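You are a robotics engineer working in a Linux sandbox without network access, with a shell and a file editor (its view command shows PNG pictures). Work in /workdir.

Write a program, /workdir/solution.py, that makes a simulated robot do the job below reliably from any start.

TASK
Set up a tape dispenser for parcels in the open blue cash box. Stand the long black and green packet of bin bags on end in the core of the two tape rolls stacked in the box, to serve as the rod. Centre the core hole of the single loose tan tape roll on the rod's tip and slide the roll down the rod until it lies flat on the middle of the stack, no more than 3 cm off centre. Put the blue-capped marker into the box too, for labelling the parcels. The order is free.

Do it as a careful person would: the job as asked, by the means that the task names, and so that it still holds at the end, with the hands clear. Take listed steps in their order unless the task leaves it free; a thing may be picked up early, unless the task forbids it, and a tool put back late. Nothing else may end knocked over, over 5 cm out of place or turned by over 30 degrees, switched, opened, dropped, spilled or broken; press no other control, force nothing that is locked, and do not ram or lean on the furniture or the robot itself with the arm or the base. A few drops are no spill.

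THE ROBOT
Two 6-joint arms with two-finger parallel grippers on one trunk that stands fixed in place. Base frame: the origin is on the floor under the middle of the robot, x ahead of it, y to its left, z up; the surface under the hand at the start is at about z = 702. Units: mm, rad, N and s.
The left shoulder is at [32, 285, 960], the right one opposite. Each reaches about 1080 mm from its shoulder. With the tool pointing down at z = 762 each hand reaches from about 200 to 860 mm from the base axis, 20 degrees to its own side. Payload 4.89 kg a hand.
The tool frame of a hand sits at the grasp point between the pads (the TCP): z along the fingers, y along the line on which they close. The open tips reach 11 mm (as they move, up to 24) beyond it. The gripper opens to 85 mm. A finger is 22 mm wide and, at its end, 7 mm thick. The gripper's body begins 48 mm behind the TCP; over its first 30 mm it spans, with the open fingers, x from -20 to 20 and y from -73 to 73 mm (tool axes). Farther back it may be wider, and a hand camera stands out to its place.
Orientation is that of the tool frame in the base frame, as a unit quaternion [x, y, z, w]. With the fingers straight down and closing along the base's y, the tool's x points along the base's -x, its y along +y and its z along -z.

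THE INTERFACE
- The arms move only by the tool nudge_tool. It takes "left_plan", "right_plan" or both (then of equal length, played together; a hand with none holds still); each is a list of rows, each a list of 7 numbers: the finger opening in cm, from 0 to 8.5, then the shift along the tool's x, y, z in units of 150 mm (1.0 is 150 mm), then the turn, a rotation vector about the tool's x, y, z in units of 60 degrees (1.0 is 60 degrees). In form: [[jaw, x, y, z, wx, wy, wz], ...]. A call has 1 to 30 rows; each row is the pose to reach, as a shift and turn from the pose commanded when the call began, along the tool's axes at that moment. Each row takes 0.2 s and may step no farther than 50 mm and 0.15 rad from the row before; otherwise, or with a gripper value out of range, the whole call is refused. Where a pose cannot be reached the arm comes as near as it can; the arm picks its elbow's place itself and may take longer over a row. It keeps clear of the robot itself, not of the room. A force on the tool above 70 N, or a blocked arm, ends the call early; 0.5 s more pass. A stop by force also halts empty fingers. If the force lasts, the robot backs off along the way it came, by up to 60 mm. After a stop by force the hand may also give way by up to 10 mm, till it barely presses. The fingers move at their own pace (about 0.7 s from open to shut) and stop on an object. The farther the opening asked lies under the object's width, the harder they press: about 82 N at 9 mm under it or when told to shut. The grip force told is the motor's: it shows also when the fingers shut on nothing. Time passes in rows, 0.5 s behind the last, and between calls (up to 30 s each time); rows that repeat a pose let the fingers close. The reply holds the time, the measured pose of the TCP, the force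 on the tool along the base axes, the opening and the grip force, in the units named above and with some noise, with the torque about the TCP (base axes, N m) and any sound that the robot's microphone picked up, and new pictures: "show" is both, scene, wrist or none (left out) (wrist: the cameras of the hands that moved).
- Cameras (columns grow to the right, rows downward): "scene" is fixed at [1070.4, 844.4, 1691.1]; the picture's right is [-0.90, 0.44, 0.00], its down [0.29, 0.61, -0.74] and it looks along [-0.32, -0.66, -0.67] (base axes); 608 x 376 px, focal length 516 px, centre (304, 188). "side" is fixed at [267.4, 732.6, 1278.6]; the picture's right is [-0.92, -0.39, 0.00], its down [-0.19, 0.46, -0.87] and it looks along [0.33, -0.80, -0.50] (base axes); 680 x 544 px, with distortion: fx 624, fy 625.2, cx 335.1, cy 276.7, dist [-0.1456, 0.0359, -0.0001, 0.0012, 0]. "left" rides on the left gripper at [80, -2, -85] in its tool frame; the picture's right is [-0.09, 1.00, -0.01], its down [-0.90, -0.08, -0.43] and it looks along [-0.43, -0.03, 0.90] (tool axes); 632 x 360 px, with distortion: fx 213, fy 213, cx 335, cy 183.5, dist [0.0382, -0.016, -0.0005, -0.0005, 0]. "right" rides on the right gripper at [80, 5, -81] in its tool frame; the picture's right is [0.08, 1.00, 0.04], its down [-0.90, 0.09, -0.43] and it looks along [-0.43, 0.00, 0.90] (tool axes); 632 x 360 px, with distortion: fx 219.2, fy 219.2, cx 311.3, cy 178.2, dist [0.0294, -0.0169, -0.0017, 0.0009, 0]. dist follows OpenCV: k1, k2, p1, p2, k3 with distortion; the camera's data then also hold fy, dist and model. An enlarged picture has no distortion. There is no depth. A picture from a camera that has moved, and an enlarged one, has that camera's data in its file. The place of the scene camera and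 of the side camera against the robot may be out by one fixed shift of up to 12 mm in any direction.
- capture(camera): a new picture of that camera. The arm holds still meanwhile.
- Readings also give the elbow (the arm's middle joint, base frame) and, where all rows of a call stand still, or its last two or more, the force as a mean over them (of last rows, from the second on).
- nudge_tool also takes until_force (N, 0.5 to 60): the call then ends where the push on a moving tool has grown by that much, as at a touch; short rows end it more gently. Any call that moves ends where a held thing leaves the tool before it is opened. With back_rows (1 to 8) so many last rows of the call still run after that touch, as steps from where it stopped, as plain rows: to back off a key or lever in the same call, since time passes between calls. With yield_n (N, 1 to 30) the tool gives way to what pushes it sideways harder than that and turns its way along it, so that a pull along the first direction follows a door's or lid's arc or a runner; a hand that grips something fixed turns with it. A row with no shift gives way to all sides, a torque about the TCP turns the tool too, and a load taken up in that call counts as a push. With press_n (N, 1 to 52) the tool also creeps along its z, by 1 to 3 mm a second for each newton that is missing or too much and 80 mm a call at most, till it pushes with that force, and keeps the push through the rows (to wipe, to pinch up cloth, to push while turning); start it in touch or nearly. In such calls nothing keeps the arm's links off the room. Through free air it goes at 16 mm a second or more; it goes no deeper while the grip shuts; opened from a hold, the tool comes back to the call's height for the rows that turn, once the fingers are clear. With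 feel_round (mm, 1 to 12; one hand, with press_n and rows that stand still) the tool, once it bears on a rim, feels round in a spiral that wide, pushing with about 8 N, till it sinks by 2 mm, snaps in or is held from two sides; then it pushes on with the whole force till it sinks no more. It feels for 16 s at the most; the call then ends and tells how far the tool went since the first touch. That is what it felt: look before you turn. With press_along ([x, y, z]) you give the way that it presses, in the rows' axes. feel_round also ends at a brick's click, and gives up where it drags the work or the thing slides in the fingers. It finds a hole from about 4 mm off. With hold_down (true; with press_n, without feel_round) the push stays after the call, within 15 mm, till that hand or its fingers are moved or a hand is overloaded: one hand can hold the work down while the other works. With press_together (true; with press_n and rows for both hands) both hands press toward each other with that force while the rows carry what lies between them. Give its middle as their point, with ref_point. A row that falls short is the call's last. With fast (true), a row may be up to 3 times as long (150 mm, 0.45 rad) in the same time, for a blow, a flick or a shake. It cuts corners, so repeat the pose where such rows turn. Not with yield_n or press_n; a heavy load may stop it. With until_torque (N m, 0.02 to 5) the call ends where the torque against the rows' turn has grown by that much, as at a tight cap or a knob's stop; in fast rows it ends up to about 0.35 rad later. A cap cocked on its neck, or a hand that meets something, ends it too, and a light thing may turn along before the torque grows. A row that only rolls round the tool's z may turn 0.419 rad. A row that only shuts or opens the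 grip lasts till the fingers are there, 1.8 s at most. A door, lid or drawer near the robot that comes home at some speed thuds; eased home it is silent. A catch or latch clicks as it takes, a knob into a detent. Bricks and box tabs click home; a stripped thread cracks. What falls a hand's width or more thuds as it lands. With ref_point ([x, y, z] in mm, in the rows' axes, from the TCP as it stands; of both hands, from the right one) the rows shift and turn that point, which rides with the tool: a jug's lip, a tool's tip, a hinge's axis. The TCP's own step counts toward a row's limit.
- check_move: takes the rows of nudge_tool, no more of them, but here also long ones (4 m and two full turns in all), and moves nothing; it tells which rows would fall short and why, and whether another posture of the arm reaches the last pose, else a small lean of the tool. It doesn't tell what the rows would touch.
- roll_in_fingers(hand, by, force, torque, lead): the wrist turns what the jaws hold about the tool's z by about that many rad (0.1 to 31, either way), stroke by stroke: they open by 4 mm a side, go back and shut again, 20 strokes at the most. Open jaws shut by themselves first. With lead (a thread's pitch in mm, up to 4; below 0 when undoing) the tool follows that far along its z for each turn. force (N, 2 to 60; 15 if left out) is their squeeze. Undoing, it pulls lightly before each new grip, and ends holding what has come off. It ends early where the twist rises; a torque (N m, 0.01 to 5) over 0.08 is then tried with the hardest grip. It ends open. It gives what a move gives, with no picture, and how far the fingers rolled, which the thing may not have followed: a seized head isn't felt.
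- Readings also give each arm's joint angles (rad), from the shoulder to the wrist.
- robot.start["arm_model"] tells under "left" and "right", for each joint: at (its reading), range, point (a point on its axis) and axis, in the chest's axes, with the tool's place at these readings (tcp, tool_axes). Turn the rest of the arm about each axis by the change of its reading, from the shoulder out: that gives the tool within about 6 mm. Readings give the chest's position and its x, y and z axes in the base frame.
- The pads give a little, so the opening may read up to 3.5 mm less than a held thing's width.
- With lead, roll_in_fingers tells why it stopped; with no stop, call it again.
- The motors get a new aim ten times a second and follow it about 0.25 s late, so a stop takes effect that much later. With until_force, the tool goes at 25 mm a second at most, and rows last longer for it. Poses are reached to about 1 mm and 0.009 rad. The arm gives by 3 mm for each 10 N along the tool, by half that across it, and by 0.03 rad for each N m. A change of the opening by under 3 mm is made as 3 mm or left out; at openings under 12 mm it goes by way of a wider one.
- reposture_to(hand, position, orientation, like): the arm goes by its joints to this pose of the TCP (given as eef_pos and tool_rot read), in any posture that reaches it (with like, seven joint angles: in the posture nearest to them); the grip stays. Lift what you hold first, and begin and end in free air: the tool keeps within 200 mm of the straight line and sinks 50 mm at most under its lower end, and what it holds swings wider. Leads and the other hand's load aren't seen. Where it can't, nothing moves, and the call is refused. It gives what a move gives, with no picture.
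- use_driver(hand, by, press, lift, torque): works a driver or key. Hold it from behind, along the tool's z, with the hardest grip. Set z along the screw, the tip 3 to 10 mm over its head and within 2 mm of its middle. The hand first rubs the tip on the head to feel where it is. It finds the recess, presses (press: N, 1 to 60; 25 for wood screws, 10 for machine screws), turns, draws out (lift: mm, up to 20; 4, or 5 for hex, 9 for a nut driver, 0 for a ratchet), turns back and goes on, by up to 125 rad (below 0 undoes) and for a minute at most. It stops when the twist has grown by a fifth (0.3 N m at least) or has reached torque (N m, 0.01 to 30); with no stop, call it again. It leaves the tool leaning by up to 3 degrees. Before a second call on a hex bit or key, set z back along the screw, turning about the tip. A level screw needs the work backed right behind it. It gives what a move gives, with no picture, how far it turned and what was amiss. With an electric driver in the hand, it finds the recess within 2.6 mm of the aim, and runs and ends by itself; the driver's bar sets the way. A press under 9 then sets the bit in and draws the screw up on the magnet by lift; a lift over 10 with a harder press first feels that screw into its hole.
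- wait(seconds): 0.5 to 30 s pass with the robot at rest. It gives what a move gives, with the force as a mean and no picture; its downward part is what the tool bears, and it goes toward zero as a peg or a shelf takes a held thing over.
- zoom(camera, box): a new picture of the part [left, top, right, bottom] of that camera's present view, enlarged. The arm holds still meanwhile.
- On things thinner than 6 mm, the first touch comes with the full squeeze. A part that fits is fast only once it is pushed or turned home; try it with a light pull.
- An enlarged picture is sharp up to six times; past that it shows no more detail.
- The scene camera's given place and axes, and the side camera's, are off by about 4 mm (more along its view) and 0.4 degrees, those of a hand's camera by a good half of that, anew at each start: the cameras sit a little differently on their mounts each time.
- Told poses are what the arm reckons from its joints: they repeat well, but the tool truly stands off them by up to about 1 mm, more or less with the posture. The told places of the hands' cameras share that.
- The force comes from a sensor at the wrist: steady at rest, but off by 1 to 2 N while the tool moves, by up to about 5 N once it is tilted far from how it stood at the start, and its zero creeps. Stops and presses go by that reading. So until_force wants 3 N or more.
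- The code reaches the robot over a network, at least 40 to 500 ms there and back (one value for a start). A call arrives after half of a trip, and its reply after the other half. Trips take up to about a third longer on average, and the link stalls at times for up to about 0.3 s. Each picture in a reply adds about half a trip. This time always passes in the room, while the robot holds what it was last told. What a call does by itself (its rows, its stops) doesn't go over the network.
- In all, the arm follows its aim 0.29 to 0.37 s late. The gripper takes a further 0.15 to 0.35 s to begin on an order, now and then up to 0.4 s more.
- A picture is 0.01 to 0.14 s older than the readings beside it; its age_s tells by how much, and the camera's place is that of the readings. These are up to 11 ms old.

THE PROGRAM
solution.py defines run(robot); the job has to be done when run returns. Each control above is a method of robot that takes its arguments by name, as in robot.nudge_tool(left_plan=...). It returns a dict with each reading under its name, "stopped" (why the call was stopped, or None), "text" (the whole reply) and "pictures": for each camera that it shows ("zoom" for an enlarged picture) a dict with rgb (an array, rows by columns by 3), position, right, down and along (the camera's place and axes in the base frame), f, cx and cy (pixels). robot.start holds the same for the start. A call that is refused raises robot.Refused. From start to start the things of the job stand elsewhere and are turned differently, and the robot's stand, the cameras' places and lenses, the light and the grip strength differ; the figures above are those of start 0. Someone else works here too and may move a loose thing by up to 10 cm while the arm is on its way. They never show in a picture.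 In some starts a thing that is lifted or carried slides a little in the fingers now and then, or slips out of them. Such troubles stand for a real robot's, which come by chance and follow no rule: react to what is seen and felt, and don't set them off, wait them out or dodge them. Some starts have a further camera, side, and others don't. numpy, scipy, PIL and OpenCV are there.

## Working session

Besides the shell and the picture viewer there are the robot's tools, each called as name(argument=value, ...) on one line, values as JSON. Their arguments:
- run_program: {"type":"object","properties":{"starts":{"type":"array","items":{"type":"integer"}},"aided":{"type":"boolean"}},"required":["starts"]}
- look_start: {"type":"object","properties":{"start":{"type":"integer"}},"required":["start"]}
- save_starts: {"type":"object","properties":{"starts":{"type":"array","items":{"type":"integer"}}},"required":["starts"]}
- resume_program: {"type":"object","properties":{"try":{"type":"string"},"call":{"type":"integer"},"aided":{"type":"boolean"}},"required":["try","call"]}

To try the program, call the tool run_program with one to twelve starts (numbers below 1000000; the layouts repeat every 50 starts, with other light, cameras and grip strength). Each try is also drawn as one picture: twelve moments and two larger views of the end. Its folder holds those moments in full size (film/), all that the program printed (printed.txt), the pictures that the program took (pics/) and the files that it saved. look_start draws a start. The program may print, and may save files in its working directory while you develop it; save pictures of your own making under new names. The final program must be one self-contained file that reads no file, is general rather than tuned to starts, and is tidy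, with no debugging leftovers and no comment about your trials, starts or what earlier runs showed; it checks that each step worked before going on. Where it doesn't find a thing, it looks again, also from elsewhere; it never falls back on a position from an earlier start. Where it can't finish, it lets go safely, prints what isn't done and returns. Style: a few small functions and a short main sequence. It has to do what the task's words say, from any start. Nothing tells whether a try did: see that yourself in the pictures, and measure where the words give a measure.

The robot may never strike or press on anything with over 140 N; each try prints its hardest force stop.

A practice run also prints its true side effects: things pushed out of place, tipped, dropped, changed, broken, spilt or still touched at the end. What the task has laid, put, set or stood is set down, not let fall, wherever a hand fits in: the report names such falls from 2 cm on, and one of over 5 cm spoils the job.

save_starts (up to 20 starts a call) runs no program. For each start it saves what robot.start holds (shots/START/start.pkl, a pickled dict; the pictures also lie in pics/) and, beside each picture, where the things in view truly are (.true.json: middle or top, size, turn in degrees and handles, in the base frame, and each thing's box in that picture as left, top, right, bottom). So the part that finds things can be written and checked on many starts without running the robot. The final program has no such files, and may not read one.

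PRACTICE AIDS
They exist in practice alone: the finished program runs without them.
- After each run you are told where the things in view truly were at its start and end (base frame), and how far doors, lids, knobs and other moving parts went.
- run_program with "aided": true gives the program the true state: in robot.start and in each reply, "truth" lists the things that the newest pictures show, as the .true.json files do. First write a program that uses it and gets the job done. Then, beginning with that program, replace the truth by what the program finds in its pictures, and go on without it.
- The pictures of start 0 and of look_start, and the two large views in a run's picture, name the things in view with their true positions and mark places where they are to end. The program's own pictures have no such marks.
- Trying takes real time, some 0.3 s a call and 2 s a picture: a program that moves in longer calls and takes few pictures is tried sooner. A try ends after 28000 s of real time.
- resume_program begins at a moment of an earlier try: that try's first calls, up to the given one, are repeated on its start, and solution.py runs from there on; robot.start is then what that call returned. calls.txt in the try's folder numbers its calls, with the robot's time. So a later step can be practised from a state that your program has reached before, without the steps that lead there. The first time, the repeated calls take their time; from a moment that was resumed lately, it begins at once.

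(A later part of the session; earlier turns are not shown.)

resume_program(try="runs/020_start28", call=126, aided=true)

```text
start 28: the program ran to its end; ended at 509 s after 179 calls; force stops 0; side effects: none; picture: runs/023_start28/film.png
truly, at the start (base frame, mm): roll of bin bags middle [728.0, -79.0, 731.0], turned 149.0 degrees; cash box middle [647.0, 168.0, 733.0], turned -85.0 degrees; spare roll of tape middle [679.0, -459.0, 734.0], turned 116.0 degrees; spare roll of tape middle [655.0, 169.0, 795.0], turned 95.0 degrees; marker pen middle [635.0, 349.0, 712.0], turned -41.0 degrees; cash box's lid middle [775.0, 179.0, 838.0], turned to 105.0 degrees (shut 0.0, open 105.0); marker's cap middle [592.0, 386.0, 712.0], turned -41.0 degrees; stapler arm middle [593.0, 499.0, 747.0], turned to -0.0 degrees (shut 0.0, open 9.0); cash box's key middle [567.0, 155.0, 737.0], turned to -0.0 degrees (shut 0.0, open 90.0); roll of packing tape middle [655.0, 169.0, 737.0], turned 95.0 degrees; stapler middle [595.0, 500.0, 721.0], turned -164.0 degrees
truly, at the end (base frame, mm): roll of bin bags middle [606.0, -66.0, 730.0], turned 22.0 degrees; cash box middle [646.0, 168.0, 733.0], turned -85.0 degrees; spare roll of tape middle [679.0, -459.0, 734.0], turned 116.0 degrees; spare roll of tape middle [656.0, 172.0, 795.0], turned 94.0 degrees; marker pen middle [649.0, 233.0, 715.0], turned 94.0 degrees; stapler arm middle [593.0, 499.0, 747.0], turned to -0.0 degrees (shut 0.0, open 9.0); cash box's lid middle [775.0, 178.0, 838.0], turned to 105.0 degrees (shut 0.0, open 105.0); stapler middle [595.0, 500.0, 721.0], turned -164.0 degrees; marker's cap middle [592.0, 229.0, 715.0], turned 93.0 degrees; roll of packing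 tape middle [655.0, 170.0, 737.0], turned 94.0 degrees; cash box's key middle [566.0, 155.0, 737.0], turned to -0.0 degrees (shut 0.0, open 90.0)
truly, parts that move: cash box's lid turns from 0 (shut) to 105 (open) degrees: 105 at the start, 105 to 105 on the way, 105 at the end; stapler arm turns from 0 (shut) to 9 (open) degrees: -0 at the start, -0 to -0 on the way, -0 at the end; cash box's key turns from 0 (shut) to 90 (open) degrees: -0 at the start, -0 to -0 on the way, -0 at the end
Setback: the load slipped out of the fingers
Setback: the packet had to be brought into the open first
Setback: the packet had to be brought into the open first
Setback: the packet had to be brought into the open first
Setback: the hand fell short
Setback: the hand fell short
Setback: the hand fell short
Not done: the packet does not stand in the stack, and the roll is not on it.
```

```bash
cd /workdir && cat runs/023_start28/log.txt | cut -c1-220 | head -200
```

```text
194.5 l marker_is_in/survey_box/search/look_down [706, 280, 1004] y-0 p20 r0 o85.1 g0 F[-1, 1, 0] 
  shot 0 [('roll of b', [629, 75, 758], 20, 151), ('spare rol', [679, -459, 734], 116, 0), ('spare rol', [656, 172, 795], 94, 0), ('marker pe', [649, 233, 715], 94, 90), ('roll of p', [655, 170, 737], 94, 0)] | find_ring
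196.9 l marker_is_in/survey_box/search/look_down [701, 171, 1004] y0 p20 r-0 o85.1 g0 F[-1, 1, 0] 
  shot 1  | find_ring [654.6, 171.7, 824.6] a0 z0.00 l0 w79.5 | find_tip None | find_box None
199.1 l marker_is_in/look_down [695, 262, 1004] y0 p20 r-0 o85.1 g0 F[-1, 1, 0] 
  shot 2  | white_in_box 1200
201.0 r rod_stands/stand_by [614, -148, 991] y0 p0 r-0 o85.1 g0 F[0, -1, 0] 
202.7 l rod_stands/survey_box/search/look_down [701, 171, 1004] y0 p20 r0 o85.1 g0 F[-1, 1, 0] 
  shot 3  | find_ring [654.5, 171.5, 824.6] a0 z0.00 l0 w79.6 | find_tip None | find_box None
209.0 l rod_stands/watch [655, 407, 1039] y-90 p-40 r-0 o85.1 g0 F[-2, 0, -1] 
211.3 r stand_rod/fetch_packet/search/look_down [706, -280, 1004] y0 p20 r0 o85.1 g0 F[-1, 0, 0] 
  shot 4  | find_ring [680.4, -457.8, 763.6] a0 z0.00 l0 w77.3
214.3 r stand_rod/fetch_packet/search/look_down [726, -459, 1004] y0 p20 r0 o85.1 g0 F[-1, 0, 0] 
  shot 5  | find_ring [680.0, -457.0, 763.6] a0 z0.00 l0 w76.5
217.2 r stand_rod/fetch_packet/locate_packet/search/look_down [707, -280, 1004] y-0 p20 r-0 o85.1 g0 F[-1, -1, 0] 
  shot 6  | find_packet [621.0, 112.0, 731.6] a-180 z0.00 l181 w33.5
  check stand_rod/fetch_packet/locate_packet/search/look_down/reaches right hand would fall short: row 7 (row 7: joint 3 at its end (1 is at the shoulder); short by 9.0 mm and 0.0 rad; another posture of the arm reaches 
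221.9 r stand_rod/fetch_packet/locate_packet/search/look_down [685, 112, 1014] y-0 p10 r-0 o85.1 g0 F[0, -1, 0] 
  shot 7  | find_packet [629.4, 75.3, 731.6] a-154 z0.00 l179 w53.6
223.8 r stand_rod/fetch_packet/locate_packet/search/look_down [676, 76, 1004] y0 p20 r0 o85.1 g0 F[-1, -1, 1] 
  shot 8  | find_packet [624.5, 78.0, 731.6] a-162 z0.00 l189 w50.5
226.3 r stand_rod/fetch_packet/locate_packet/look_down [716, -66, 1004] y0 p20 r0 o85.1 g0 F[-1, -1, 0] 
  shot 9  | find_packet [617.2, 92.4, 731.6] a-168 z0.00 l198 w53.5
  check stand_rod/fetch_packet/pick/move_clear/choose/reaches right hand would fall short: row 8, 9 (row 8: joint 6 at its end (1 is at the shoulder); short by 15.0 mm and 0.209 rad; another posture of the arm reaches th
229.4 r stand_rod/fetch_packet/pick/move_clear/take/approach [579, 63, 942] y18 p0 r-0 o85.1 g0 F[0, -1, 0] 
  shot 10  | find_packet [622.5, 77.5, 759.7] a-153 z0.00 l144 w52.4
231.1 r stand_rod/fetch_packet/pick/move_clear/take/approach [578, 63, 867] y18 p0 r-0 o85.1 g0 F[0, -1, 1] 
  shot 11  | find_packet [620.5, 75.9, 759.7] a-164 z0.00 l143 w47.7
232.9 r stand_rod/fetch_packet/pick/move_clear/take/approach/set_jaw [578, 63, 867] y18 p0 r0 o72.5 g0 F[0, -1, 1] 
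237.0 r stand_rod/fetch_packet/pick/move_clear/take/creep [579, 62, 792] y18 p0 r0 o72.5 g0 F[0, -1, 0] 
  shot 12  | find_packet [624.8, 78.0, 759.7] a-168 z0.00 l130 w51.6
239.7 r stand_rod/fetch_packet/pick/move_clear/take/grip/set_jaw [579, 62, 792] y18 p-0 r0 o49.7 g64 F[1, -1, 1] 
240.8 r stand_rod/fetch_packet/pick/move_clear/take/creep [578, 62, 796] y18 p-0 r0 o49.7 g64 F[0, 0, -2] 
242.3 r stand_rod/fetch_packet/pick/move_clear/rise [578, 62, 872] y18 p0 r-0 o40.7 g0 F[0, -1, 0] stopped in row 5 (right hand): the held thing left the tool; the commanded pose is now the
>> Setback: the load slipped out of the fingers
244.5 r free_hands/rise [578, 62, 991] y18 p0 r-0 o40.7 g0 F[0, -1, 0] 
247.1 r rod_stands/stand_by [614, -149, 990] y0 p-0 r0 o40.7 g0 F[0, 0, 0] 
253.1 l rod_stands/survey_box/search/look_down [702, 172, 1005] y0 p20 r0 o85.1 g0 F[0, 1, 0] 
  shot 13 [('roll of b', [623, 75, 759], 17, 149)] | find_ring [654.7, 171.9, 824.6] a0 z0.00 l0 w79.6 | find_tip None | find_box None
259.3 l rod_stands/watch [656, 407, 1039] y-90 p-40 r0 o85.1 g0 F[-2, 0, 0] 
262.3 r stand_rod/fetch_packet/locate_packet/search/look_down [671, 78, 1004] y-0 p20 r-0 o85.1 g0 F[0, -1, 1] 
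  shot 14  | find_packet [615.4, 78.1, 731.6] a-159 z0.00 l183 w55.0
264.8 r stand_rod/fetch_packet/locate_packet/look_down [716, -62, 1004] y0 p20 r0 o85.1 g0 F[-1, 0, 0] 
  shot 15  | find_packet [609.6, 93.8, 731.6] a-173 z0.00 l200 w53.4
  check stand_rod/fetch_packet/pick/move_clear/choose/reaches right hand would fall short: row 8, 9 (row 8: joint 6 at its end (1 is at the shoulder); short by 12.0 mm and 0.157 rad; another posture of the arm reaches th
267.8 r stand_rod/fetch_packet/pick/move_clear/take/approach [589, 67, 948] y21 p-0 r0 o85.1 g0 F[0, -1, 0] 
  shot 16  | find_packet [610.3, 77.1, 768.9] a-166 z0.00 l142 w48.6
269.7 r stand_rod/fetch_packet/pick/move_clear/take/approach [589, 66, 872] y22 p0 r-0 o85.1 g0 F[0, -1, 1] 
  shot 17  | find_packet [608.3, 79.5, 768.9] a-170 z0.00 l140 w45.1
271.6 r stand_rod/fetch_packet/pick/move_clear/take/approach/set_jaw [589, 66, 872] y22 p0 r-0 o72.5 g0 F[0, -1, 1] 
275.6 r stand_rod/fetch_packet/pick/move_clear/take/creep [588, 67, 797] y22 p0 r-0 o72.5 g0 F[0, -1, 1] 
  shot 18  | find_packet [606.1, 73.1, 768.9] a-175 z0.00 l128 w55.0
277.7 r stand_rod/fetch_packet/pick/move_clear/take/grip/set_jaw [589, 67, 797] y22 p0 r-0 o50.4 g53 F[2, -2, 2] 
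278.7 r stand_rod/fetch_packet/pick/move_clear/take/creep [588, 67, 802] y22 p0 r-0 o50.4 g52 F[0, -1, -2] 
280.5 r stand_rod/fetch_packet/pick/move_clear/rise [588, 67, 883] y22 p0 r-0 o50.4 g52 F[0, -1, -2] 
286.7 r stand_rod/fetch_packet/pick/move_clear/creep [596, -42, 883] y22 p0 r-0 o50.4 g52 F[0, -1, -2] 
289.1 r stand_rod/fetch_packet/pick/move_clear/creep [579, -44, 883] y22 p-30 r-0 o49.2 g60 F[1, -1, -3] 
295.9 r stand_rod/fetch_packet/pick/move_clear/set_down [580, -44, 813] y22 p-30 r-0 o49.2 g59 F[0, -1, -3] 
299.3 r stand_rod/fetch_packet/pick/move_clear/set_down [579, -44, 794] y22 p-31 r0 o49.2 g59 F[1, -2, -3] TOUCH
301.1 r stand_rod/fetch_packet/pick/move_clear/set_down/set_jaw [580, -44, 795] y22 p-30 r-0 o65.5 g0 F[1, -2, 0] 
>> Setback: the packet had to be brought into the open first
304.1 r free_hands/rise [579, -44, 990] y22 p-30 r-0 o65.5 g0 F[1, -2, 0] 
306.7 r rod_stands/stand_by [615, -148, 990] y-0 p-0 r0 o65.5 g0 F[0, -1, 1] 
312.7 l rod_stands/survey_box/search/look_down [701, 172, 1004] y0 p20 r0 o85.1 g0 F[0, 1, 0] 
  shot 19 [('roll of b', [617, -29, 730], 21, 158)] | find_ring [654.7, 171.7, 824.6] a0 z0.00 l0 w79.5 | find_tip None | find_box [642.9, 167.0, 759.6] a4 z0.00 l165 w249.8
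319.0 l rod_stands/watch [656, 407, 1038] y-90 p-40 r0 o85.1 g0 F[-1, 0, -1] 
320.9 r stand_rod/fetch_packet/locate_packet/search/look_down [655, -31, 1004] y-0 p20 r-0 o85.1 g0 F[-1, -1, 0] 
  shot 20  | find_packet [619.6, -26.1, 731.6] a-159 z0.00 l191 w49.9
  check stand_rod/fetch_packet/pick/choose/reaches right hand would fall short: row 9 (row 9: joint 6 at its end (1 is at the shoulder); short by 6.0 mm and 0.105 rad; another posture of the arm reaches the last
  check stand_rod/fetch_packet/pick/choose/reaches right hand would fall short: row 9, 10, 11 (row 9: joint 6 at its end (1 is at the shoulder); short by 1.0 mm and 0.384 rad; another posture of the arm reaches 
324.4 r stand_rod/fetch_packet/pick/move_clear/take/approach [620, -29, 891] y22 p0 r15 o85.1 g0 F[0, -1, 1] 
  shot 21  | find_packet [618.5, -25.9, 731.6] a-158 z0.00 l197 w51.8
326.3 r stand_rod/fetch_packet/pick/move_clear/take/approach [620, -29, 817] y22 p0 r15 o85.1 g0 F[0, -1, 0] 
  shot 22  | find_packet [619.8, -24.2, 731.6] a-158 z0.00 l202 w52.4
328.4 r stand_rod/fetch_packet/pick/move_clear/take/approach/set_jaw [620, -29, 817] y22 p0 r15 o72.5 g0 F[0, -1, 0] 
332.4 r stand_rod/fetch_packet/pick/move_clear/take/creep [620, -29, 741] y22 p0 r15 o72.5 g0 F[0, -1, 0] 
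  shot 23  | find_packet [623.3, -21.0, 731.6] a-157 z0.00 l214 w49.3
335.2 r stand_rod/fetch_packet/pick/move_clear/take/grip/set_jaw [620, -29, 741] y22 p0 r15 o49.7 g64 F[-1, -1, 0] 
336.4 r stand_rod/fetch_packet/pick/move_clear/take/creep [621, -28, 747] y22 p0 r15 o49.7 g64 F[0, -1, -3] 
338.8 r stand_rod/fetch_packet/pick/move_clear/creep [622, -48, 747] y22 p0 r15 o49.2 g63 F[0, 0, -3] 
340.0 r stand_rod/fetch_packet/pick/move_clear/creep [613, -50, 747] y22 p0 r15 o49.2 g63 F[0, -1, -3] 
341.6 r stand_rod/fetch_packet/pick/move_clear/set_down [613, -50, 744] y22 p0 r15 o49.2 g63 F[0, -1, -3] TOUCH
343.2 r stand_rod/fetch_packet/pick/move_clear/set_down/set_jaw [613, -50, 744] y22 p0 r15 o64.4 g0 F[0, -1, 0] 
>> Setback: the packet had to be brought into the open first
346.8 r free_hands/rise [614, -49, 990] y22 p0 r15 o64.4 g0 F[0, -1, 0] 
349.0 r rod_stands/stand_by [614, -148, 992] y-0 p-0 r-0 o64.4 g0 F[0, 0, 0] 
355.0 l rod_stands/survey_box/search/look_down [701, 172, 1004] y-0 p20 r0 o85.1 g0 F[-1, 1, 0] 
  shot 24 [('roll of b', [610, -47, 730], 22, 158)] | find_ring [654.6, 172.0, 824.6] a0 z0.00 l0 w79.6 | find_tip None | find_box [642.6, 167.6, 759.6] a4 z0.00 l165 w249.4
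361.3 l rod_stands/watch [655, 407, 1039] y-90 p-40 r0 o85.1 g0 F[-1, 0, 0] 
363.3 r stand_rod/fetch_packet/locate_packet/search/look_down [658, -47, 1004] y-0 p20 r-0 o85.1 g0 F[0, -1, 0] 
  shot 25  | find_packet [616.3, -42.5, 731.6] a-157 z0.00 l182 w49.5
  check stand_rod/fetch_packet/pick/choose/reaches right hand would fall short: row 9 (row 9: joint 6 at its end (1 is at the shoulder); short by 4.0 mm and 0.07 rad; another posture of the arm reaches the last 
  check stand_rod/fetch_packet/pick/choose/reaches right hand would fall short: row 9, 10, 11 (row 9: joint 6 at its end (1 is at the shoulder); short by 3.0 mm and 0.349 rad; another posture of the arm reaches 
  check stand_rod/fetch_packet/pick/move_clear/choose/reaches right hand would fall short: row 9 (row 9: joint 6 at its end (1 is at the shoulder); short by 3.0 mm and 0.07 rad; another posture of the arm reaches the las
  check stand_rod/fetch_packet/pick/move_clear/choose/reaches right hand would fall short: row 9 (row 9: joint 6 at its end (1 is at the shoulder); short by 3.0 mm and 0.07 rad; another posture of the arm reaches the las
366.9 r stand_rod/fetch_packet/pick/move_clear/take/approach [616, -42, 893] y23 p0 r0 o85.1 g0 F[0, -1, 0] 
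  shot 26  | find_packet [608.7, -44.6, 731.6] a-157 z0.00 l193 w50.2
368.8 r stand_rod/fetch_packet/pick/move_clear/take/approach [617, -42, 816] y23 p-0 r-0 o85.1 g0 F[0, -1, 0] 
  shot 27  | find_packet [612.1, -42.4, 731.6] a-157 z0.00 l200 w50.2
370.5 r stand_rod/fetch_packet/pick/move_clear/take/approach/set_jaw [617, -42, 816] y23 p-0 r-0 o72.5 g0 F[0, -1, 0] 
374.4 r stand_rod/fetch_packet/pick/move_clear/take/creep [616, -43, 742] y23 p0 r-0 o72.5 g0 F[0, -1, 1] 
  shot 28  | find_packet [615.9, -40.3, 731.6] a-156 z0.00 l211 w50.2
377.4 r stand_rod/fetch_packet/pick/move_clear/take/grip/set_jaw [616, -43, 742] y23 p0 r-0 o49.2 g64 F[0, 0, 1] 
378.4 r stand_rod/fetch_packet/pick/move_clear/take/creep [616, -43, 747] y23 p0 r-0 o49.2 g63 F[0, 0, -3] 
380.8 r stand_rod/fetch_packet/pick/move_clear/creep [617, -62, 748] y23 p0 r-0 o49.2 g63 F[0, 0, -2] 
381.9 r stand_rod/fetch_packet/pick/move_clear/creep [612, -63, 747] y23 p-0 r-0 o49.2 g64 F[1, -1, -2] 
383.6 r stand_rod/fetch_packet/pick/move_clear/set_down [612, -63, 742] y23 p-0 r-0 o49.2 g64 F[0, 0, -2] TOUCH
385.2 r stand_rod/fetch_packet/pick/move_clear/set_down/set_jaw [612, -63, 742] y23 p-0 r-0 o64.4 g0 F[1, -1, 0] 
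>> Setback: the packet had to be brought into the open first
388.8 r free_hands/rise [612, -62, 990] y23 p-0 r-0 o64.4 g0 F[0, -1, 0] 
390.8 r rod_stands/stand_by [615, -148, 991] y0 p0 r-0 o64.4 g0 F[0, 0, 0] 
396.8 l rod_stands/survey_box/search/look_down [700, 172, 1004] y-0 p20 r-0 o85.1 g0 F[0, 1, 0] 
  shot 29 [('roll of b', [606, -66, 730], 22, 158)] | find_ring [654.6, 171.7, 824.6] a0 z0.00 l0 w79.6 | find_tip None | find_box [642.5, 167.4, 759.6] a4 z0.00 l165 w249.3
403.1 l rod_stands/watch [654, 407, 1040] y-90 p-40 r0 o85.1 g0 F[-2, 0, -1] 
405.1 r stand_rod/fetch_packet/locate_packet/search/look_down [659, -62, 1005] y-0 p20 r0 o85.1 g0 F[0, -1, 0] 
  shot 30  | find_packet [612.1, -61.6, 731.6] a-157 z0.00 l180 w49.4
412.4 r stand_rod/fetch_packet/pick/take/approach [571, -81, 897] y-144 p28 r0 o85.1 g0 F[1, -1, 0] 
414.1 r stand_rod/fetch_packet/pick/take/approach [565, -83, 889] y-155 p28 r-0 o85.1 g0 F[1, -1, 0] 
  shot 31  | find_packet [609.2, -66.6, 731.6] a-157 z0.00 l179 w49.9
415.6 r stand_rod/fetch_packet/pick/take/approach [565, -85, 860] y-155 p28 r-0 o85.1 g0 F[1, -1, 0] 
>> Setback: the hand fell short
417.8 r free_hands/rise [564, -84, 990] y-155 p28 r-0 o85.1 g0 F[0, -1, -1] 
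424.6 r rod_stands/stand_by [611, -144, 991] y-11 p1 r-0 o85.1 g0 F[0, 0, 0] 
426.0 r rod_stands/stand_by [614, -148, 990] y-0 p0 r0 o85.1 g0 F[0, 0, 1] 
432.0 l rod_stands/survey_box/search/look_down [702, 171, 1004] y0 p20 r-0 o85.1 g0 F[0, 1, 0] 
  shot 32  | find_ring [654.6, 171.6, 824.6] a0 z0.00 l0 w79.6 | find_tip None | find_box [642.5, 167.2, 759.6] a4 z0.00 l164 w249.1
438.2 l rod_stands/watch [655, 407, 1040] y-90 p-40 r-0 o85.1 g0 F[-1, 0, -1] 
440.2 r stand_rod/fetch_packet/locate_packet/search/look_down [658, -61, 1004] y0 p20 r-0 o85.1 g0 F[-1, 0, 0] 
  shot 33  | find_packet [612.4, -61.9, 731.6] a-157 z0.00 l179 w49.2
447.5 r stand_rod/fetch_packet/pick/take/approach [572, -81, 897] y-144 p28 r-0 o85.1 g0 F[1, -1, 0] 
449.1 r stand_rod/fetch_packet/pick/take/approach [565, -83, 889] y-155 p28 r0 o85.1 g0 F[1, -1, 0] 
  shot 34  | find_packet [609.5, -66.5, 731.6] a-157 z0.00 l179 w49.8
450.6 r stand_rod/fetch_packet/pick/take/approach [565, -85, 860] y-155 p28 r0 o85.1 g0 F[1, -1, 0] 
>> Setback: the hand fell short
452.9 r free_hands/rise [565, -85, 991] y-155 p28 r0 o85.1 g0 F[1, -1, 0] 
459.7 r rod_stands/stand_by [611, -144, 991] y-10 p2 r0 o85.1 g0 F[0, 0, 0] 
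461.1 r rod_stands/stand_by [615, -148, 990] y-0 p0 r-0 o85.1 g0 F[0, 0, 0] 
467.1 l rod_stands/survey_box/search/look_down [700, 172, 1006] y-0 p20 r-0 o85.1 g0 F[0, 1, -1] 
  shot 35  | find_ring [654.5, 172.0, 824.6] a0 z0.00 l0 w79.5 | find_tip None | find_box [642.4, 167.7, 759.6] a4 z0.00 l164 w249.1
473.3 l rod_stands/watch [655, 408, 1039] y-90 p-40 r0 o85.1 g0 F[-1, 0, -1] 
475.3 r stand_rod/fetch_packet/locate_packet/search/look_down [658, -62, 1004] y-0 p20 r-0 o85.1 g0 F[-1, 0, 0] 
  shot 36  | find_packet [612.3, -61.8, 731.6] a-157 z0.00 l179 w49.1
482.6 r stand_rod/fetch_packet/pick/take/approach [570, -80, 896] y-147 p28 r0 o85.1 g0 F[1, -1, 0] 
484.0 r stand_rod/fetch_packet/pick/take/approach [565, -83, 889] y-155 p28 r-0 o85.1 g0 F[1, -1, 0] 
  shot 37  | find_packet [608.7, -66.5, 731.6] a-157 z0.00 l180 w50.0
485.5 r stand_rod/fetch_packet/pick/take/approach [564, -85, 859] y-155 p28 r-0 o85.1 g0 F[1, -1, 0] 
>> Setback: the hand fell short
487.9 r free_hands/rise [565, -85, 991] y-155 p28 r-0 o85.1 g0 F[0, -1, 0] 
494.7 r rod_stands/stand_by [610, -142, 990] y-13 p2 r-0 o85.1 g0 F[0, 0, 0] 
496.4 r rod_stands/stand_by [615, -148, 990] y-0 p-0 r0 o85.1 g0 F[0, 0, 0] 
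502.3 l rod_stands/survey_box/search/look_down [701, 172, 1004] y0 p20 r0 o85.1 g0 F[-1, 1, -1] 
  shot 38  | find_ring [654.8, 171.8, 824.6] a0 z0.00 l0 w79.6 | find_tip None | find_box [642.7, 167.4, 759.6] a4 z0.00 l164 w249.2
508.8 l rod_stands/watch [655, 407, 1039] y-90 p-40 r-0 o85.1 g0 F[-2, 0, -1] 
>> Not done: the packet does not stand in the stack, and the roll is not on it.
```

```bash
cd /workdir && cat p1_base.py p2_vision.py p3_arm.py
```

```text
"""Sets up a tape dispenser in the cash box.

The left hand lays the marker in the box and then serves as a camera. The right hand stands the
packet of bin bags in the stacked rolls and slides the loose roll down over it.
Lengths are in mm, angles in degrees, forces in N.
"""
from collections import namedtuple

import cv2
import numpy as np
from scipy import ndimage
from scipy.spatial.distance import cdist
from scipy.spatial.transform import Rotation

AHEAD, LEFT, UP = np.eye(3)
TABLE_GUESS = 702      # the surface lies about here; sight and touch then fix it
CRUISE = 285           # height over the table at which a hand clears the open lid
HAND_CAMERA = np.array([80, 0, -84])
ROLL_HEIGHT = 58
TAPE_RADIUS = 39.5     # where the tan tape meets the dark core
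WALL_RADIUS = 42.5     # from a roll's axis to the middle of its pinched wall
BOX_FLOOR, BOX_RIM = 3, 54
STACK_HEIGHT = BOX_FLOOR + 2 * ROLL_HEIGHT
PACKET_WIDTH, PACKET_LENGTH = 50, 183
CAP_WIDTH, CAP_LENGTH, MARKER_LENGTH = 13.5, 43, 138

Pose = namedtuple("Pose", "position yaw pitch roll", defaults=(0, 0, 0))
Thing = namedtuple("Thing", "name find level width jaw", defaults=(0, 0))


class Bar(namedtuple("Bar", "centre along length width", defaults=(AHEAD, 0, 0))):
    """Where an oblong thing lies."""

    @property
    def across(self):
        return np.cross(UP, self.along)


class Setback(Exception):
    """A step did not work out and has to be started afresh."""


class Missing(Exception):
    """A thing cannot be found or taken, so that trying again is of no use."""


def heading(yaw):
    return np.array([np.cos(np.radians(yaw)), np.sin(np.radians(yaw)), 0])


def bearing(vector):
    return np.degrees(np.arctan2(vector[1], vector[0]))


def slope(direction):
    return np.degrees(np.arcsin(direction[2]))


def at_height(point, z):
    return np.array([point[0], point[1], z])


def shifted(pose, offset):
    return pose._replace(position=pose.position + offset)


def apart(a, b):
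    """Distance seen from above."""
    return np.linalg.norm((a - b)[..., :2], axis=-1)


def tool_axes(yaw, pitch=0, roll=0):
    """Fingers down, pitched towards the hand's camera, rolled sideways, then turned by yaw."""
    return Rotation.from_euler("ZXY", [yaw, roll, pitch], degrees=True).as_matrix() * [-1, 1, -1]


# ---------------------------------------------------------------- seeing

def colours(picture, points):
    """Red, green and blue at a grid of points, in units of the scene's grey; 0 out of view."""
    rgb = picture["rgb"].astype(np.float32)
    few = rgb[::4, ::4].reshape(-1, 3)
    greys = few[(few.min(1) > 45) & (few.max(1) < 1.5 * few.min(1))]
    rgb /= np.median(greys, axis=0) if len(greys) else 128
    rays = points - picture["position"]
    depth = np.maximum(rays @ picture["along"], 1)
    x, y = rays @ picture["right"] / depth, rays @ picture["down"] / depth
    k1, k2, p1, p2, k3 = picture.get("dist", np.zeros(5))
    r2 = np.minimum(x * x + y * y, 3)
    gain = 1 + r2 * (k1 + r2 * (k2 + r2 * k3))
    x, y = (x * gain + 2 * p1 * x * y + p2 * (r2 + 2 * x * x),
            y * gain + 2 * p2 * x * y + p1 * (r2 + 2 * y * y))
    columns = picture["cx"] + picture["f"] * x - 0.5
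    rows = picture["cy"] + picture.get("fy", picture["f"]) * y - 0.5
    return cv2.split(cv2.remap(rgb, np.float32(columns), np.float32(rows), cv2.INTER_LINEAR))


def grid(centre, half_a, half_b=None, a=AHEAD, b=LEFT, step=1):
    """Points of a rectangle in the plane of a and b, one row for each step along a."""
    half_b = half_a if half_b is None else half_b
    i, j = np.mgrid[-half_a:half_a + 0.5:step, -half_b:half_b + 0.5:step]
    return centre + i[..., None] * a + j[..., None] * b


def is_green(r, g, b):
    return g > 1.25 * np.maximum(r, b) + 0.06


def is_blue(r, g, b):
    return (b > 1.5 * r + 0.1) & (b > 1.1 * g)


def is_tan(r, g, b):
    return (np.minimum(r, g) > 1.15 * b + 0.05) & (r < 1.7 * g)


def is_red(r, g, b):
    return (r > 1.5 * g + 0.1) & (g < 1.2 * b + 0.03)


def patches(mask, smallest):
    """The connected patches of a mask as lists of (row, column), largest first."""
    labels, _ = ndimage.label(mask)
    sizes = np.bincount(labels.ravel())[1:]
    return [np.argwhere(labels == k + 1) for k in np.argsort(-sizes)[:40] if sizes[k] >= smallest]


def enclose(cells, points):
    """The rectangle round some cells of a grid that follows their long, straight edges."""
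    def sharpness(yaw):
        offsets = 4 * cells @ heading(yaw + 90)[:2]
        profile = np.pad(np.bincount(np.int32(offsets - offsets.min())), 20).astype(float)
        return np.sum(ndimage.gaussian_filter1d(profile, 6, order=1) ** 2)

    rough = bearing(np.linalg.eigh(np.cov(cells.T))[1][:, 1])
    yaw = max(rough + np.arange(-6, 6, 0.2), key=sharpness)
    sides = np.array([heading(yaw), heading(yaw + 90)])[:, :2]
    along, across = sides @ cells.T
    slices = [across[along // 4 == k] for k in np.unique(along // 4)]
    low = np.array([along.min(), np.median([part.min() for part in slices])])
    high = np.array([along.max(), np.median([part.max() for part in slices])])
    sides = sides @ (np.array([points[1, 0], points[0, 1]]) - points[0, 0])
    return Bar(points[0, 0] + (low + high) / 2 @ sides, sides[0], *(high - low + 1))


def fit_ring(picture, centre):
    """Middle and radius of the circle where core and tape meet, and the share of it in view."""
    spokes = np.array([heading(angle) for angle in range(0, 360, 5)])
    radii = np.arange(-6, 6, 0.25) + TAPE_RADIUS
    r, g, b = colours(picture, centre + spokes[:, None] * radii[:, None])
    rise = ndimage.gaussian_filter1d(r + g, 3, axis=1, order=1, mode="nearest")
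    edge, clear = radii[rise.argmax(1)], rise.max(1) > 0.015
    design, good = np.c_[spokes[:, :2], np.ones(len(spokes))], clear
    for tolerance in (4, 2, 1, 1):
        fit = np.linalg.lstsq(design[good], edge[good], rcond=None)[0]
        good = clear & (abs(design @ fit - edge) < tolerance)
    return centre + at_height(fit, 0), fit[2], good.mean()


def find_ring(picture, near, reach):
    """The top face of a flat roll at the height of `near`; its width is that of the core."""
    points = grid(near, reach + 50)
    r, g, b = colours(picture, points)
    slope = np.array(np.gradient(cv2.GaussianBlur(np.log(r + g + 0.3), (0, 0), 1.5)))
    slope /= np.hypot(*slope) + 0.02
    offsets = np.mgrid[-48:49, -48:49]
    radius = np.hypot(*offsets)
    edge, face = abs(radius - TAPE_RADIUS) < 1.5, abs(radius - TAPE_RADIUS - 5) < 2
    score = sum(cv2.filter2D(s, -1, edge * o / TAPE_RADIUS) for s, o in zip(slope, offsets))
    score *= cv2.filter2D(np.float32(is_tan(r, g, b)), -1, face / face.sum()) > 0.4
    if score.max() < 0.4 * edge.sum():
        return None
    centre, radius, share = fit_ring(picture, points.reshape(-1, 3)[score.argmax()])
    if share < 0.5 or abs(radius - TAPE_RADIUS) > 3:
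        return None
    return Bar(centre, width=2 * radius)


def find_box(picture, stack):
    """The rim of the box round the stack, pointing from its front wall to its lid."""
    points = grid(stack + UP * (BOX_RIM - STACK_HEIGHT) - AHEAD * 60, 90, 180)
    body = is_blue(*colours(picture, points)) | (apart(points, stack) < 70)
    body = ndimage.binary_opening(ndimage.binary_fill_holes(body), iterations=10)
    inside = points[tuple(patches(body, 1)[0].T)]
    middle = inside.mean(0)

    def walls(yaw):
        """How far the front, left and right walls lie from the middle."""
        ways = np.array([heading(yaw + turn) for turn in (180, 90, -90)])
        return np.percentile((inside - middle) @ ways.T, 99.7, axis=0) + 1

    yaw = min(np.arange(-25, 25, 0.5), key=lambda yaw: walls(yaw).sum())
    front, left, right = walls(yaw)
    width, depth = left + right, 0.66 * (left + right)
    centre = middle + heading(yaw) * (depth / 2 - front) + heading(yaw + 90) * (left - right) / 2
    plausible = 210 < width < 275 and apart(centre, stack) < 35
    return Bar(centre, heading(yaw), depth, width) if plausible else None


def find_packet(picture, near, reach, plane=(AHEAD, LEFT)):
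    """The packet in the given plane: its green stripe, widened towards its lettered side."""
    points = grid(near, reach + 100, None, *plane)
    green = patches(ndimage.binary_opening(is_green(*colours(picture, points))), 50)
    if not green or len(green[0]) < 150:
        return None
    parts = [part for part in green if cdist(part[::20], green[0][::20]).min() < 60]
    stripe = enclose(np.vstack(parts), points)
    across = np.cross(np.cross(*plane), stripe.along)
    spare = max(PACKET_WIDTH - stripe.width, 0) / 2

    def lettering(side):
        middle = stripe.centre + side * across * PACKET_WIDTH / 2
        reds = colours(picture, grid(middle, 70, spare, stripe.along, across, 2))[0]
        return np.abs(np.diff(np.log(reds + 0.2), axis=0)).mean()

    return stripe._replace(centre=stripe.centre + max(1, -1, key=lettering) * spare * across)


def find_propped(packet, picture, other):
    """The packet, pointing upwards, if a second picture shows that one end is off the ground."""
    again, eye = find_packet(other, packet.centre, 150), picture["position"]
    if not again:
        return None
    normal = np.cross(again.along, again.centre - other["position"])

    def quarter_point(way):
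        ray = packet.centre + way * packet.length / 4 - eye
        return eye + ray * ((again.centre - eye) @ normal) / (ray @ normal)

    way = max(packet.along, -packet.along, key=lambda way: quarter_point(way)[2])
    high, low = quarter_point(way), packet.centre - way * packet.length / 2 - UP * 15
    along = (high - low) / np.linalg.norm(high - low)
    return Bar(high - along * PACKET_LENGTH / 4, along, PACKET_LENGTH) if 17 < slope(along) < 60 else None


def find_marker(picture, near, reach):
    """The marker lying at the height of `near`, pointing from its cap to its tail."""
    points = grid(near, reach + 80)
    for cells in patches(ndimage.binary_opening(is_blue(*colours(picture, points)), iterations=2), 250):
        cap = enclose(cells, points)
        if not (30 < cap.length < 75 and 8 < cap.width < 24):
            continue

        def barrel(yaw):
            """How well a white line with blue rings runs this way from the cap."""
            strip = grid(cap.centre + heading(yaw) * 62, 30, 12, heading(yaw), heading(yaw + 90))
            r, _, b = colours(picture, strip)
            profile = (2 * b - r).mean(0)
            return profile[7:18].mean() - profile[[0, 1, -2, -1]].mean()

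        yaw = max(bearing(cap.along) + np.r_[-10:11, 170:191], key=barrel)
        if barrel(yaw) > 0.1:
            centre = cap.centre + heading(yaw) * (MARKER_LENGTH - cap.length) / 2
            return Bar(centre, heading(yaw), MARKER_LENGTH, cap.width)
    return None


def find_tip(picture, stack):
    """The top of the packet standing in the stack, seen from above."""
    points = grid(stack + UP * 50, 60)
    green = ndimage.binary_opening(is_green(*colours(picture, points)))
    if green.sum() < 400:
        return None
    centre, radius = cv2.minEnclosingCircle(np.float32(points[green][:, :2]))
    tip = at_height(centre, stack[2] + PACKET_LENGTH - 2 * ROLL_HEIGHT)
    return tip if radius < 40 and apart(tip, stack) < 22 else None


def find_stack(picture, near, reach):
    """A roll with the blue box round it."""
    ring = find_ring(picture, near, reach)
    return ring if ring and is_blue(*colours(picture, grid(ring.centre - UP * 65, 90))).mean() > 0.2 else None


def find_stapler(picture, near):
    """Points on the top of the stapler, which has a glossy red arm over a slightly longer base."""
    points = grid(near + UP * 58, 250, step=5)
    red = ndimage.binary_opening(is_red(*colours(picture, points)))
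    top = np.zeros(red.shape, np.uint8)
    for cells in patches(ndimage.binary_closing(red, iterations=5), 30):
        cv2.fillConvexPoly(top, cv2.convexHull(np.int32(cells[:, ::-1])), 1)
    return points[ndimage.binary_dilation(top)]


def white_in_box(picture, box):
    """Square millimetres of white barrel on the floor of the box, left of the stack."""
    middle = box.centre + box.across * 85 + UP * (10 - BOX_RIM)
    r, _, b = colours(picture, grid(middle, box.length / 2 - 8, 28, box.along, box.across))
    return np.sum((r > 0.3) & (r > 0.55 * b) & (r < 1.15 * b))


STACK = Thing("the stack", find_stack, STACK_HEIGHT)
MARKER = Thing("the marker", find_marker, 7, CAP_WIDTH, 30)
PACKET = Thing("the packet", find_packet, 26, PACKET_WIDTH, 72)
ROLL = Thing("the roll", find_ring, ROLL_HEIGHT, 14, 40)


# ---------------------------------------------------------------- moving

class Arm:
    """One hand, steered by poses in the base frame."""

    def __init__(self, robot, name):
        self.robot, self.name, self.state = robot, name, robot.start
        self.side = 1 if name == "left" else -1
        self.jaw, self.yaw = 85, 0
        self.held_width = 0
        self.trail = []         # the poses passed with the held thing; empty for an empty hand

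    def reading(self, key):
        return np.array(self.state[f"{self.name}_{key}"])

    def pose(self):
        axes = Rotation.from_quat(self.reading("tool_rot")).as_matrix() * [-1, 1, -1]
        yaw, roll, pitch = Rotation.from_matrix(axes).as_euler("ZXY", degrees=True)
        self.yaw += (yaw - self.yaw + 180) % 360 - 180
        return Pose(self.reading("eef_pos"), self.yaw, pitch, roll)

    def look(self):
        return self.robot.capture(camera=self.name)["pictures"][self.name]

    def rows(self, goal, step, turn_step=7):
        """A straight way to the goal that starts and ends softly."""
        now = self.pose()
        back = tool_axes(*now[1:]).T
        shift, turn = back @ (goal.position - now.position), np.subtract(goal[1:], now[1:])
        steps = max(np.linalg.norm(shift) / step, np.linalg.norm(turn) / turn_step)
        rows = []
        for part in np.sin(np.linspace(0, np.pi / 2, int(1.6 * steps) + 2)[1:]) ** 2:
            turned = Rotation.from_matrix(back @ tool_axes(*(now[1:] + part * turn)))
            rows.append([self.jaw / 10, *part * shift / 150, *turned.as_rotvec(degrees=True) / 60])
        return rows

    def reaches(self, goal):
        reply = self.robot.check_move(**{f"{self.name}_plan": self.rows(goal, 100, 30)})
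        return "every row is in reach" in reply["text"]

    def play(self, rows, **options):
        """Runs some rows and tells whether a touch that was asked for ended them."""
        self.state = self.robot.nudge_tool(**{f"{self.name}_plan": rows}, **options)
        stopped = self.state["stopped"] or ""
        if self.trail:
            self.trail.append(self.pose())
            if "left the tool" in stopped or self.reading("opening") < self.held_width - 4:
                self.trail = []
                raise Setback("the load slipped out of the fingers")
        if stopped and "as much as was asked" not in stopped:
            raise Setback(stopped)
        return bool(stopped)

    def move(self, goal, step=40, **options):
        """Goes straight to a pose and tells whether it touched something on the way."""
        for _ in range(0, len(self.rows(goal, step)), 30):
            if self.play(self.rows(goal, step)[:30], **options):
                return True
        if np.linalg.norm(self.pose().position - goal.position) > 12:
            raise Setback("the hand fell short")
        return False

    def rise(self, z):
        """Goes straight up to a height, or as far as the arm reaches."""
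        missing = z - self.pose().position[2]
        if missing > 5:
            self.play(self.rows(shifted(self.pose(), UP * missing), 30))

    def creep(self, goal):
        """Goes slowly through a tight place, where nothing should be touched."""
        if self.move(goal, step=15, until_force=6):
            raise Setback("something is in the way")

    def touch_down(self, goal):
        """Sinks till the hand or its load meets the ground, which is about at the goal."""
        self.creep(shifted(goal, UP * 16))
        if not self.move(shifted(goal, UP * -18), step=2.2, until_force=4):
            raise Setback("there is no ground where it should be")

    def set_jaw(self, opening):
        self.jaw, self.trail = opening, []
        self.play([[opening / 10, 0, 0, 0, 0, 0, 0]] * 2)

    def grip(self, width):
        before = self.jaw
        self.set_jaw(width - 9)
        self.held_width = self.reading("opening")
        if abs(self.held_width - width) > 6:
            self.set_jaw(before)
            raise Setback("the fingers missed")
        self.trail = [self.pose()]

    def set_down(self, lowest):
        """Lowers the load till it rests, and lets go."""
        now = self.pose()
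        self.move(now._replace(position=at_height(now.position, lowest)), step=4, until_force=4)
        self.set_jaw(self.held_width + 15)

    def put_back(self):
        """Takes the held thing back the way it came."""
        origin, *way = self.trail
        for pose in reversed(way):
            self.move(pose)
        self.set_down(origin.position[2] - 5)
```

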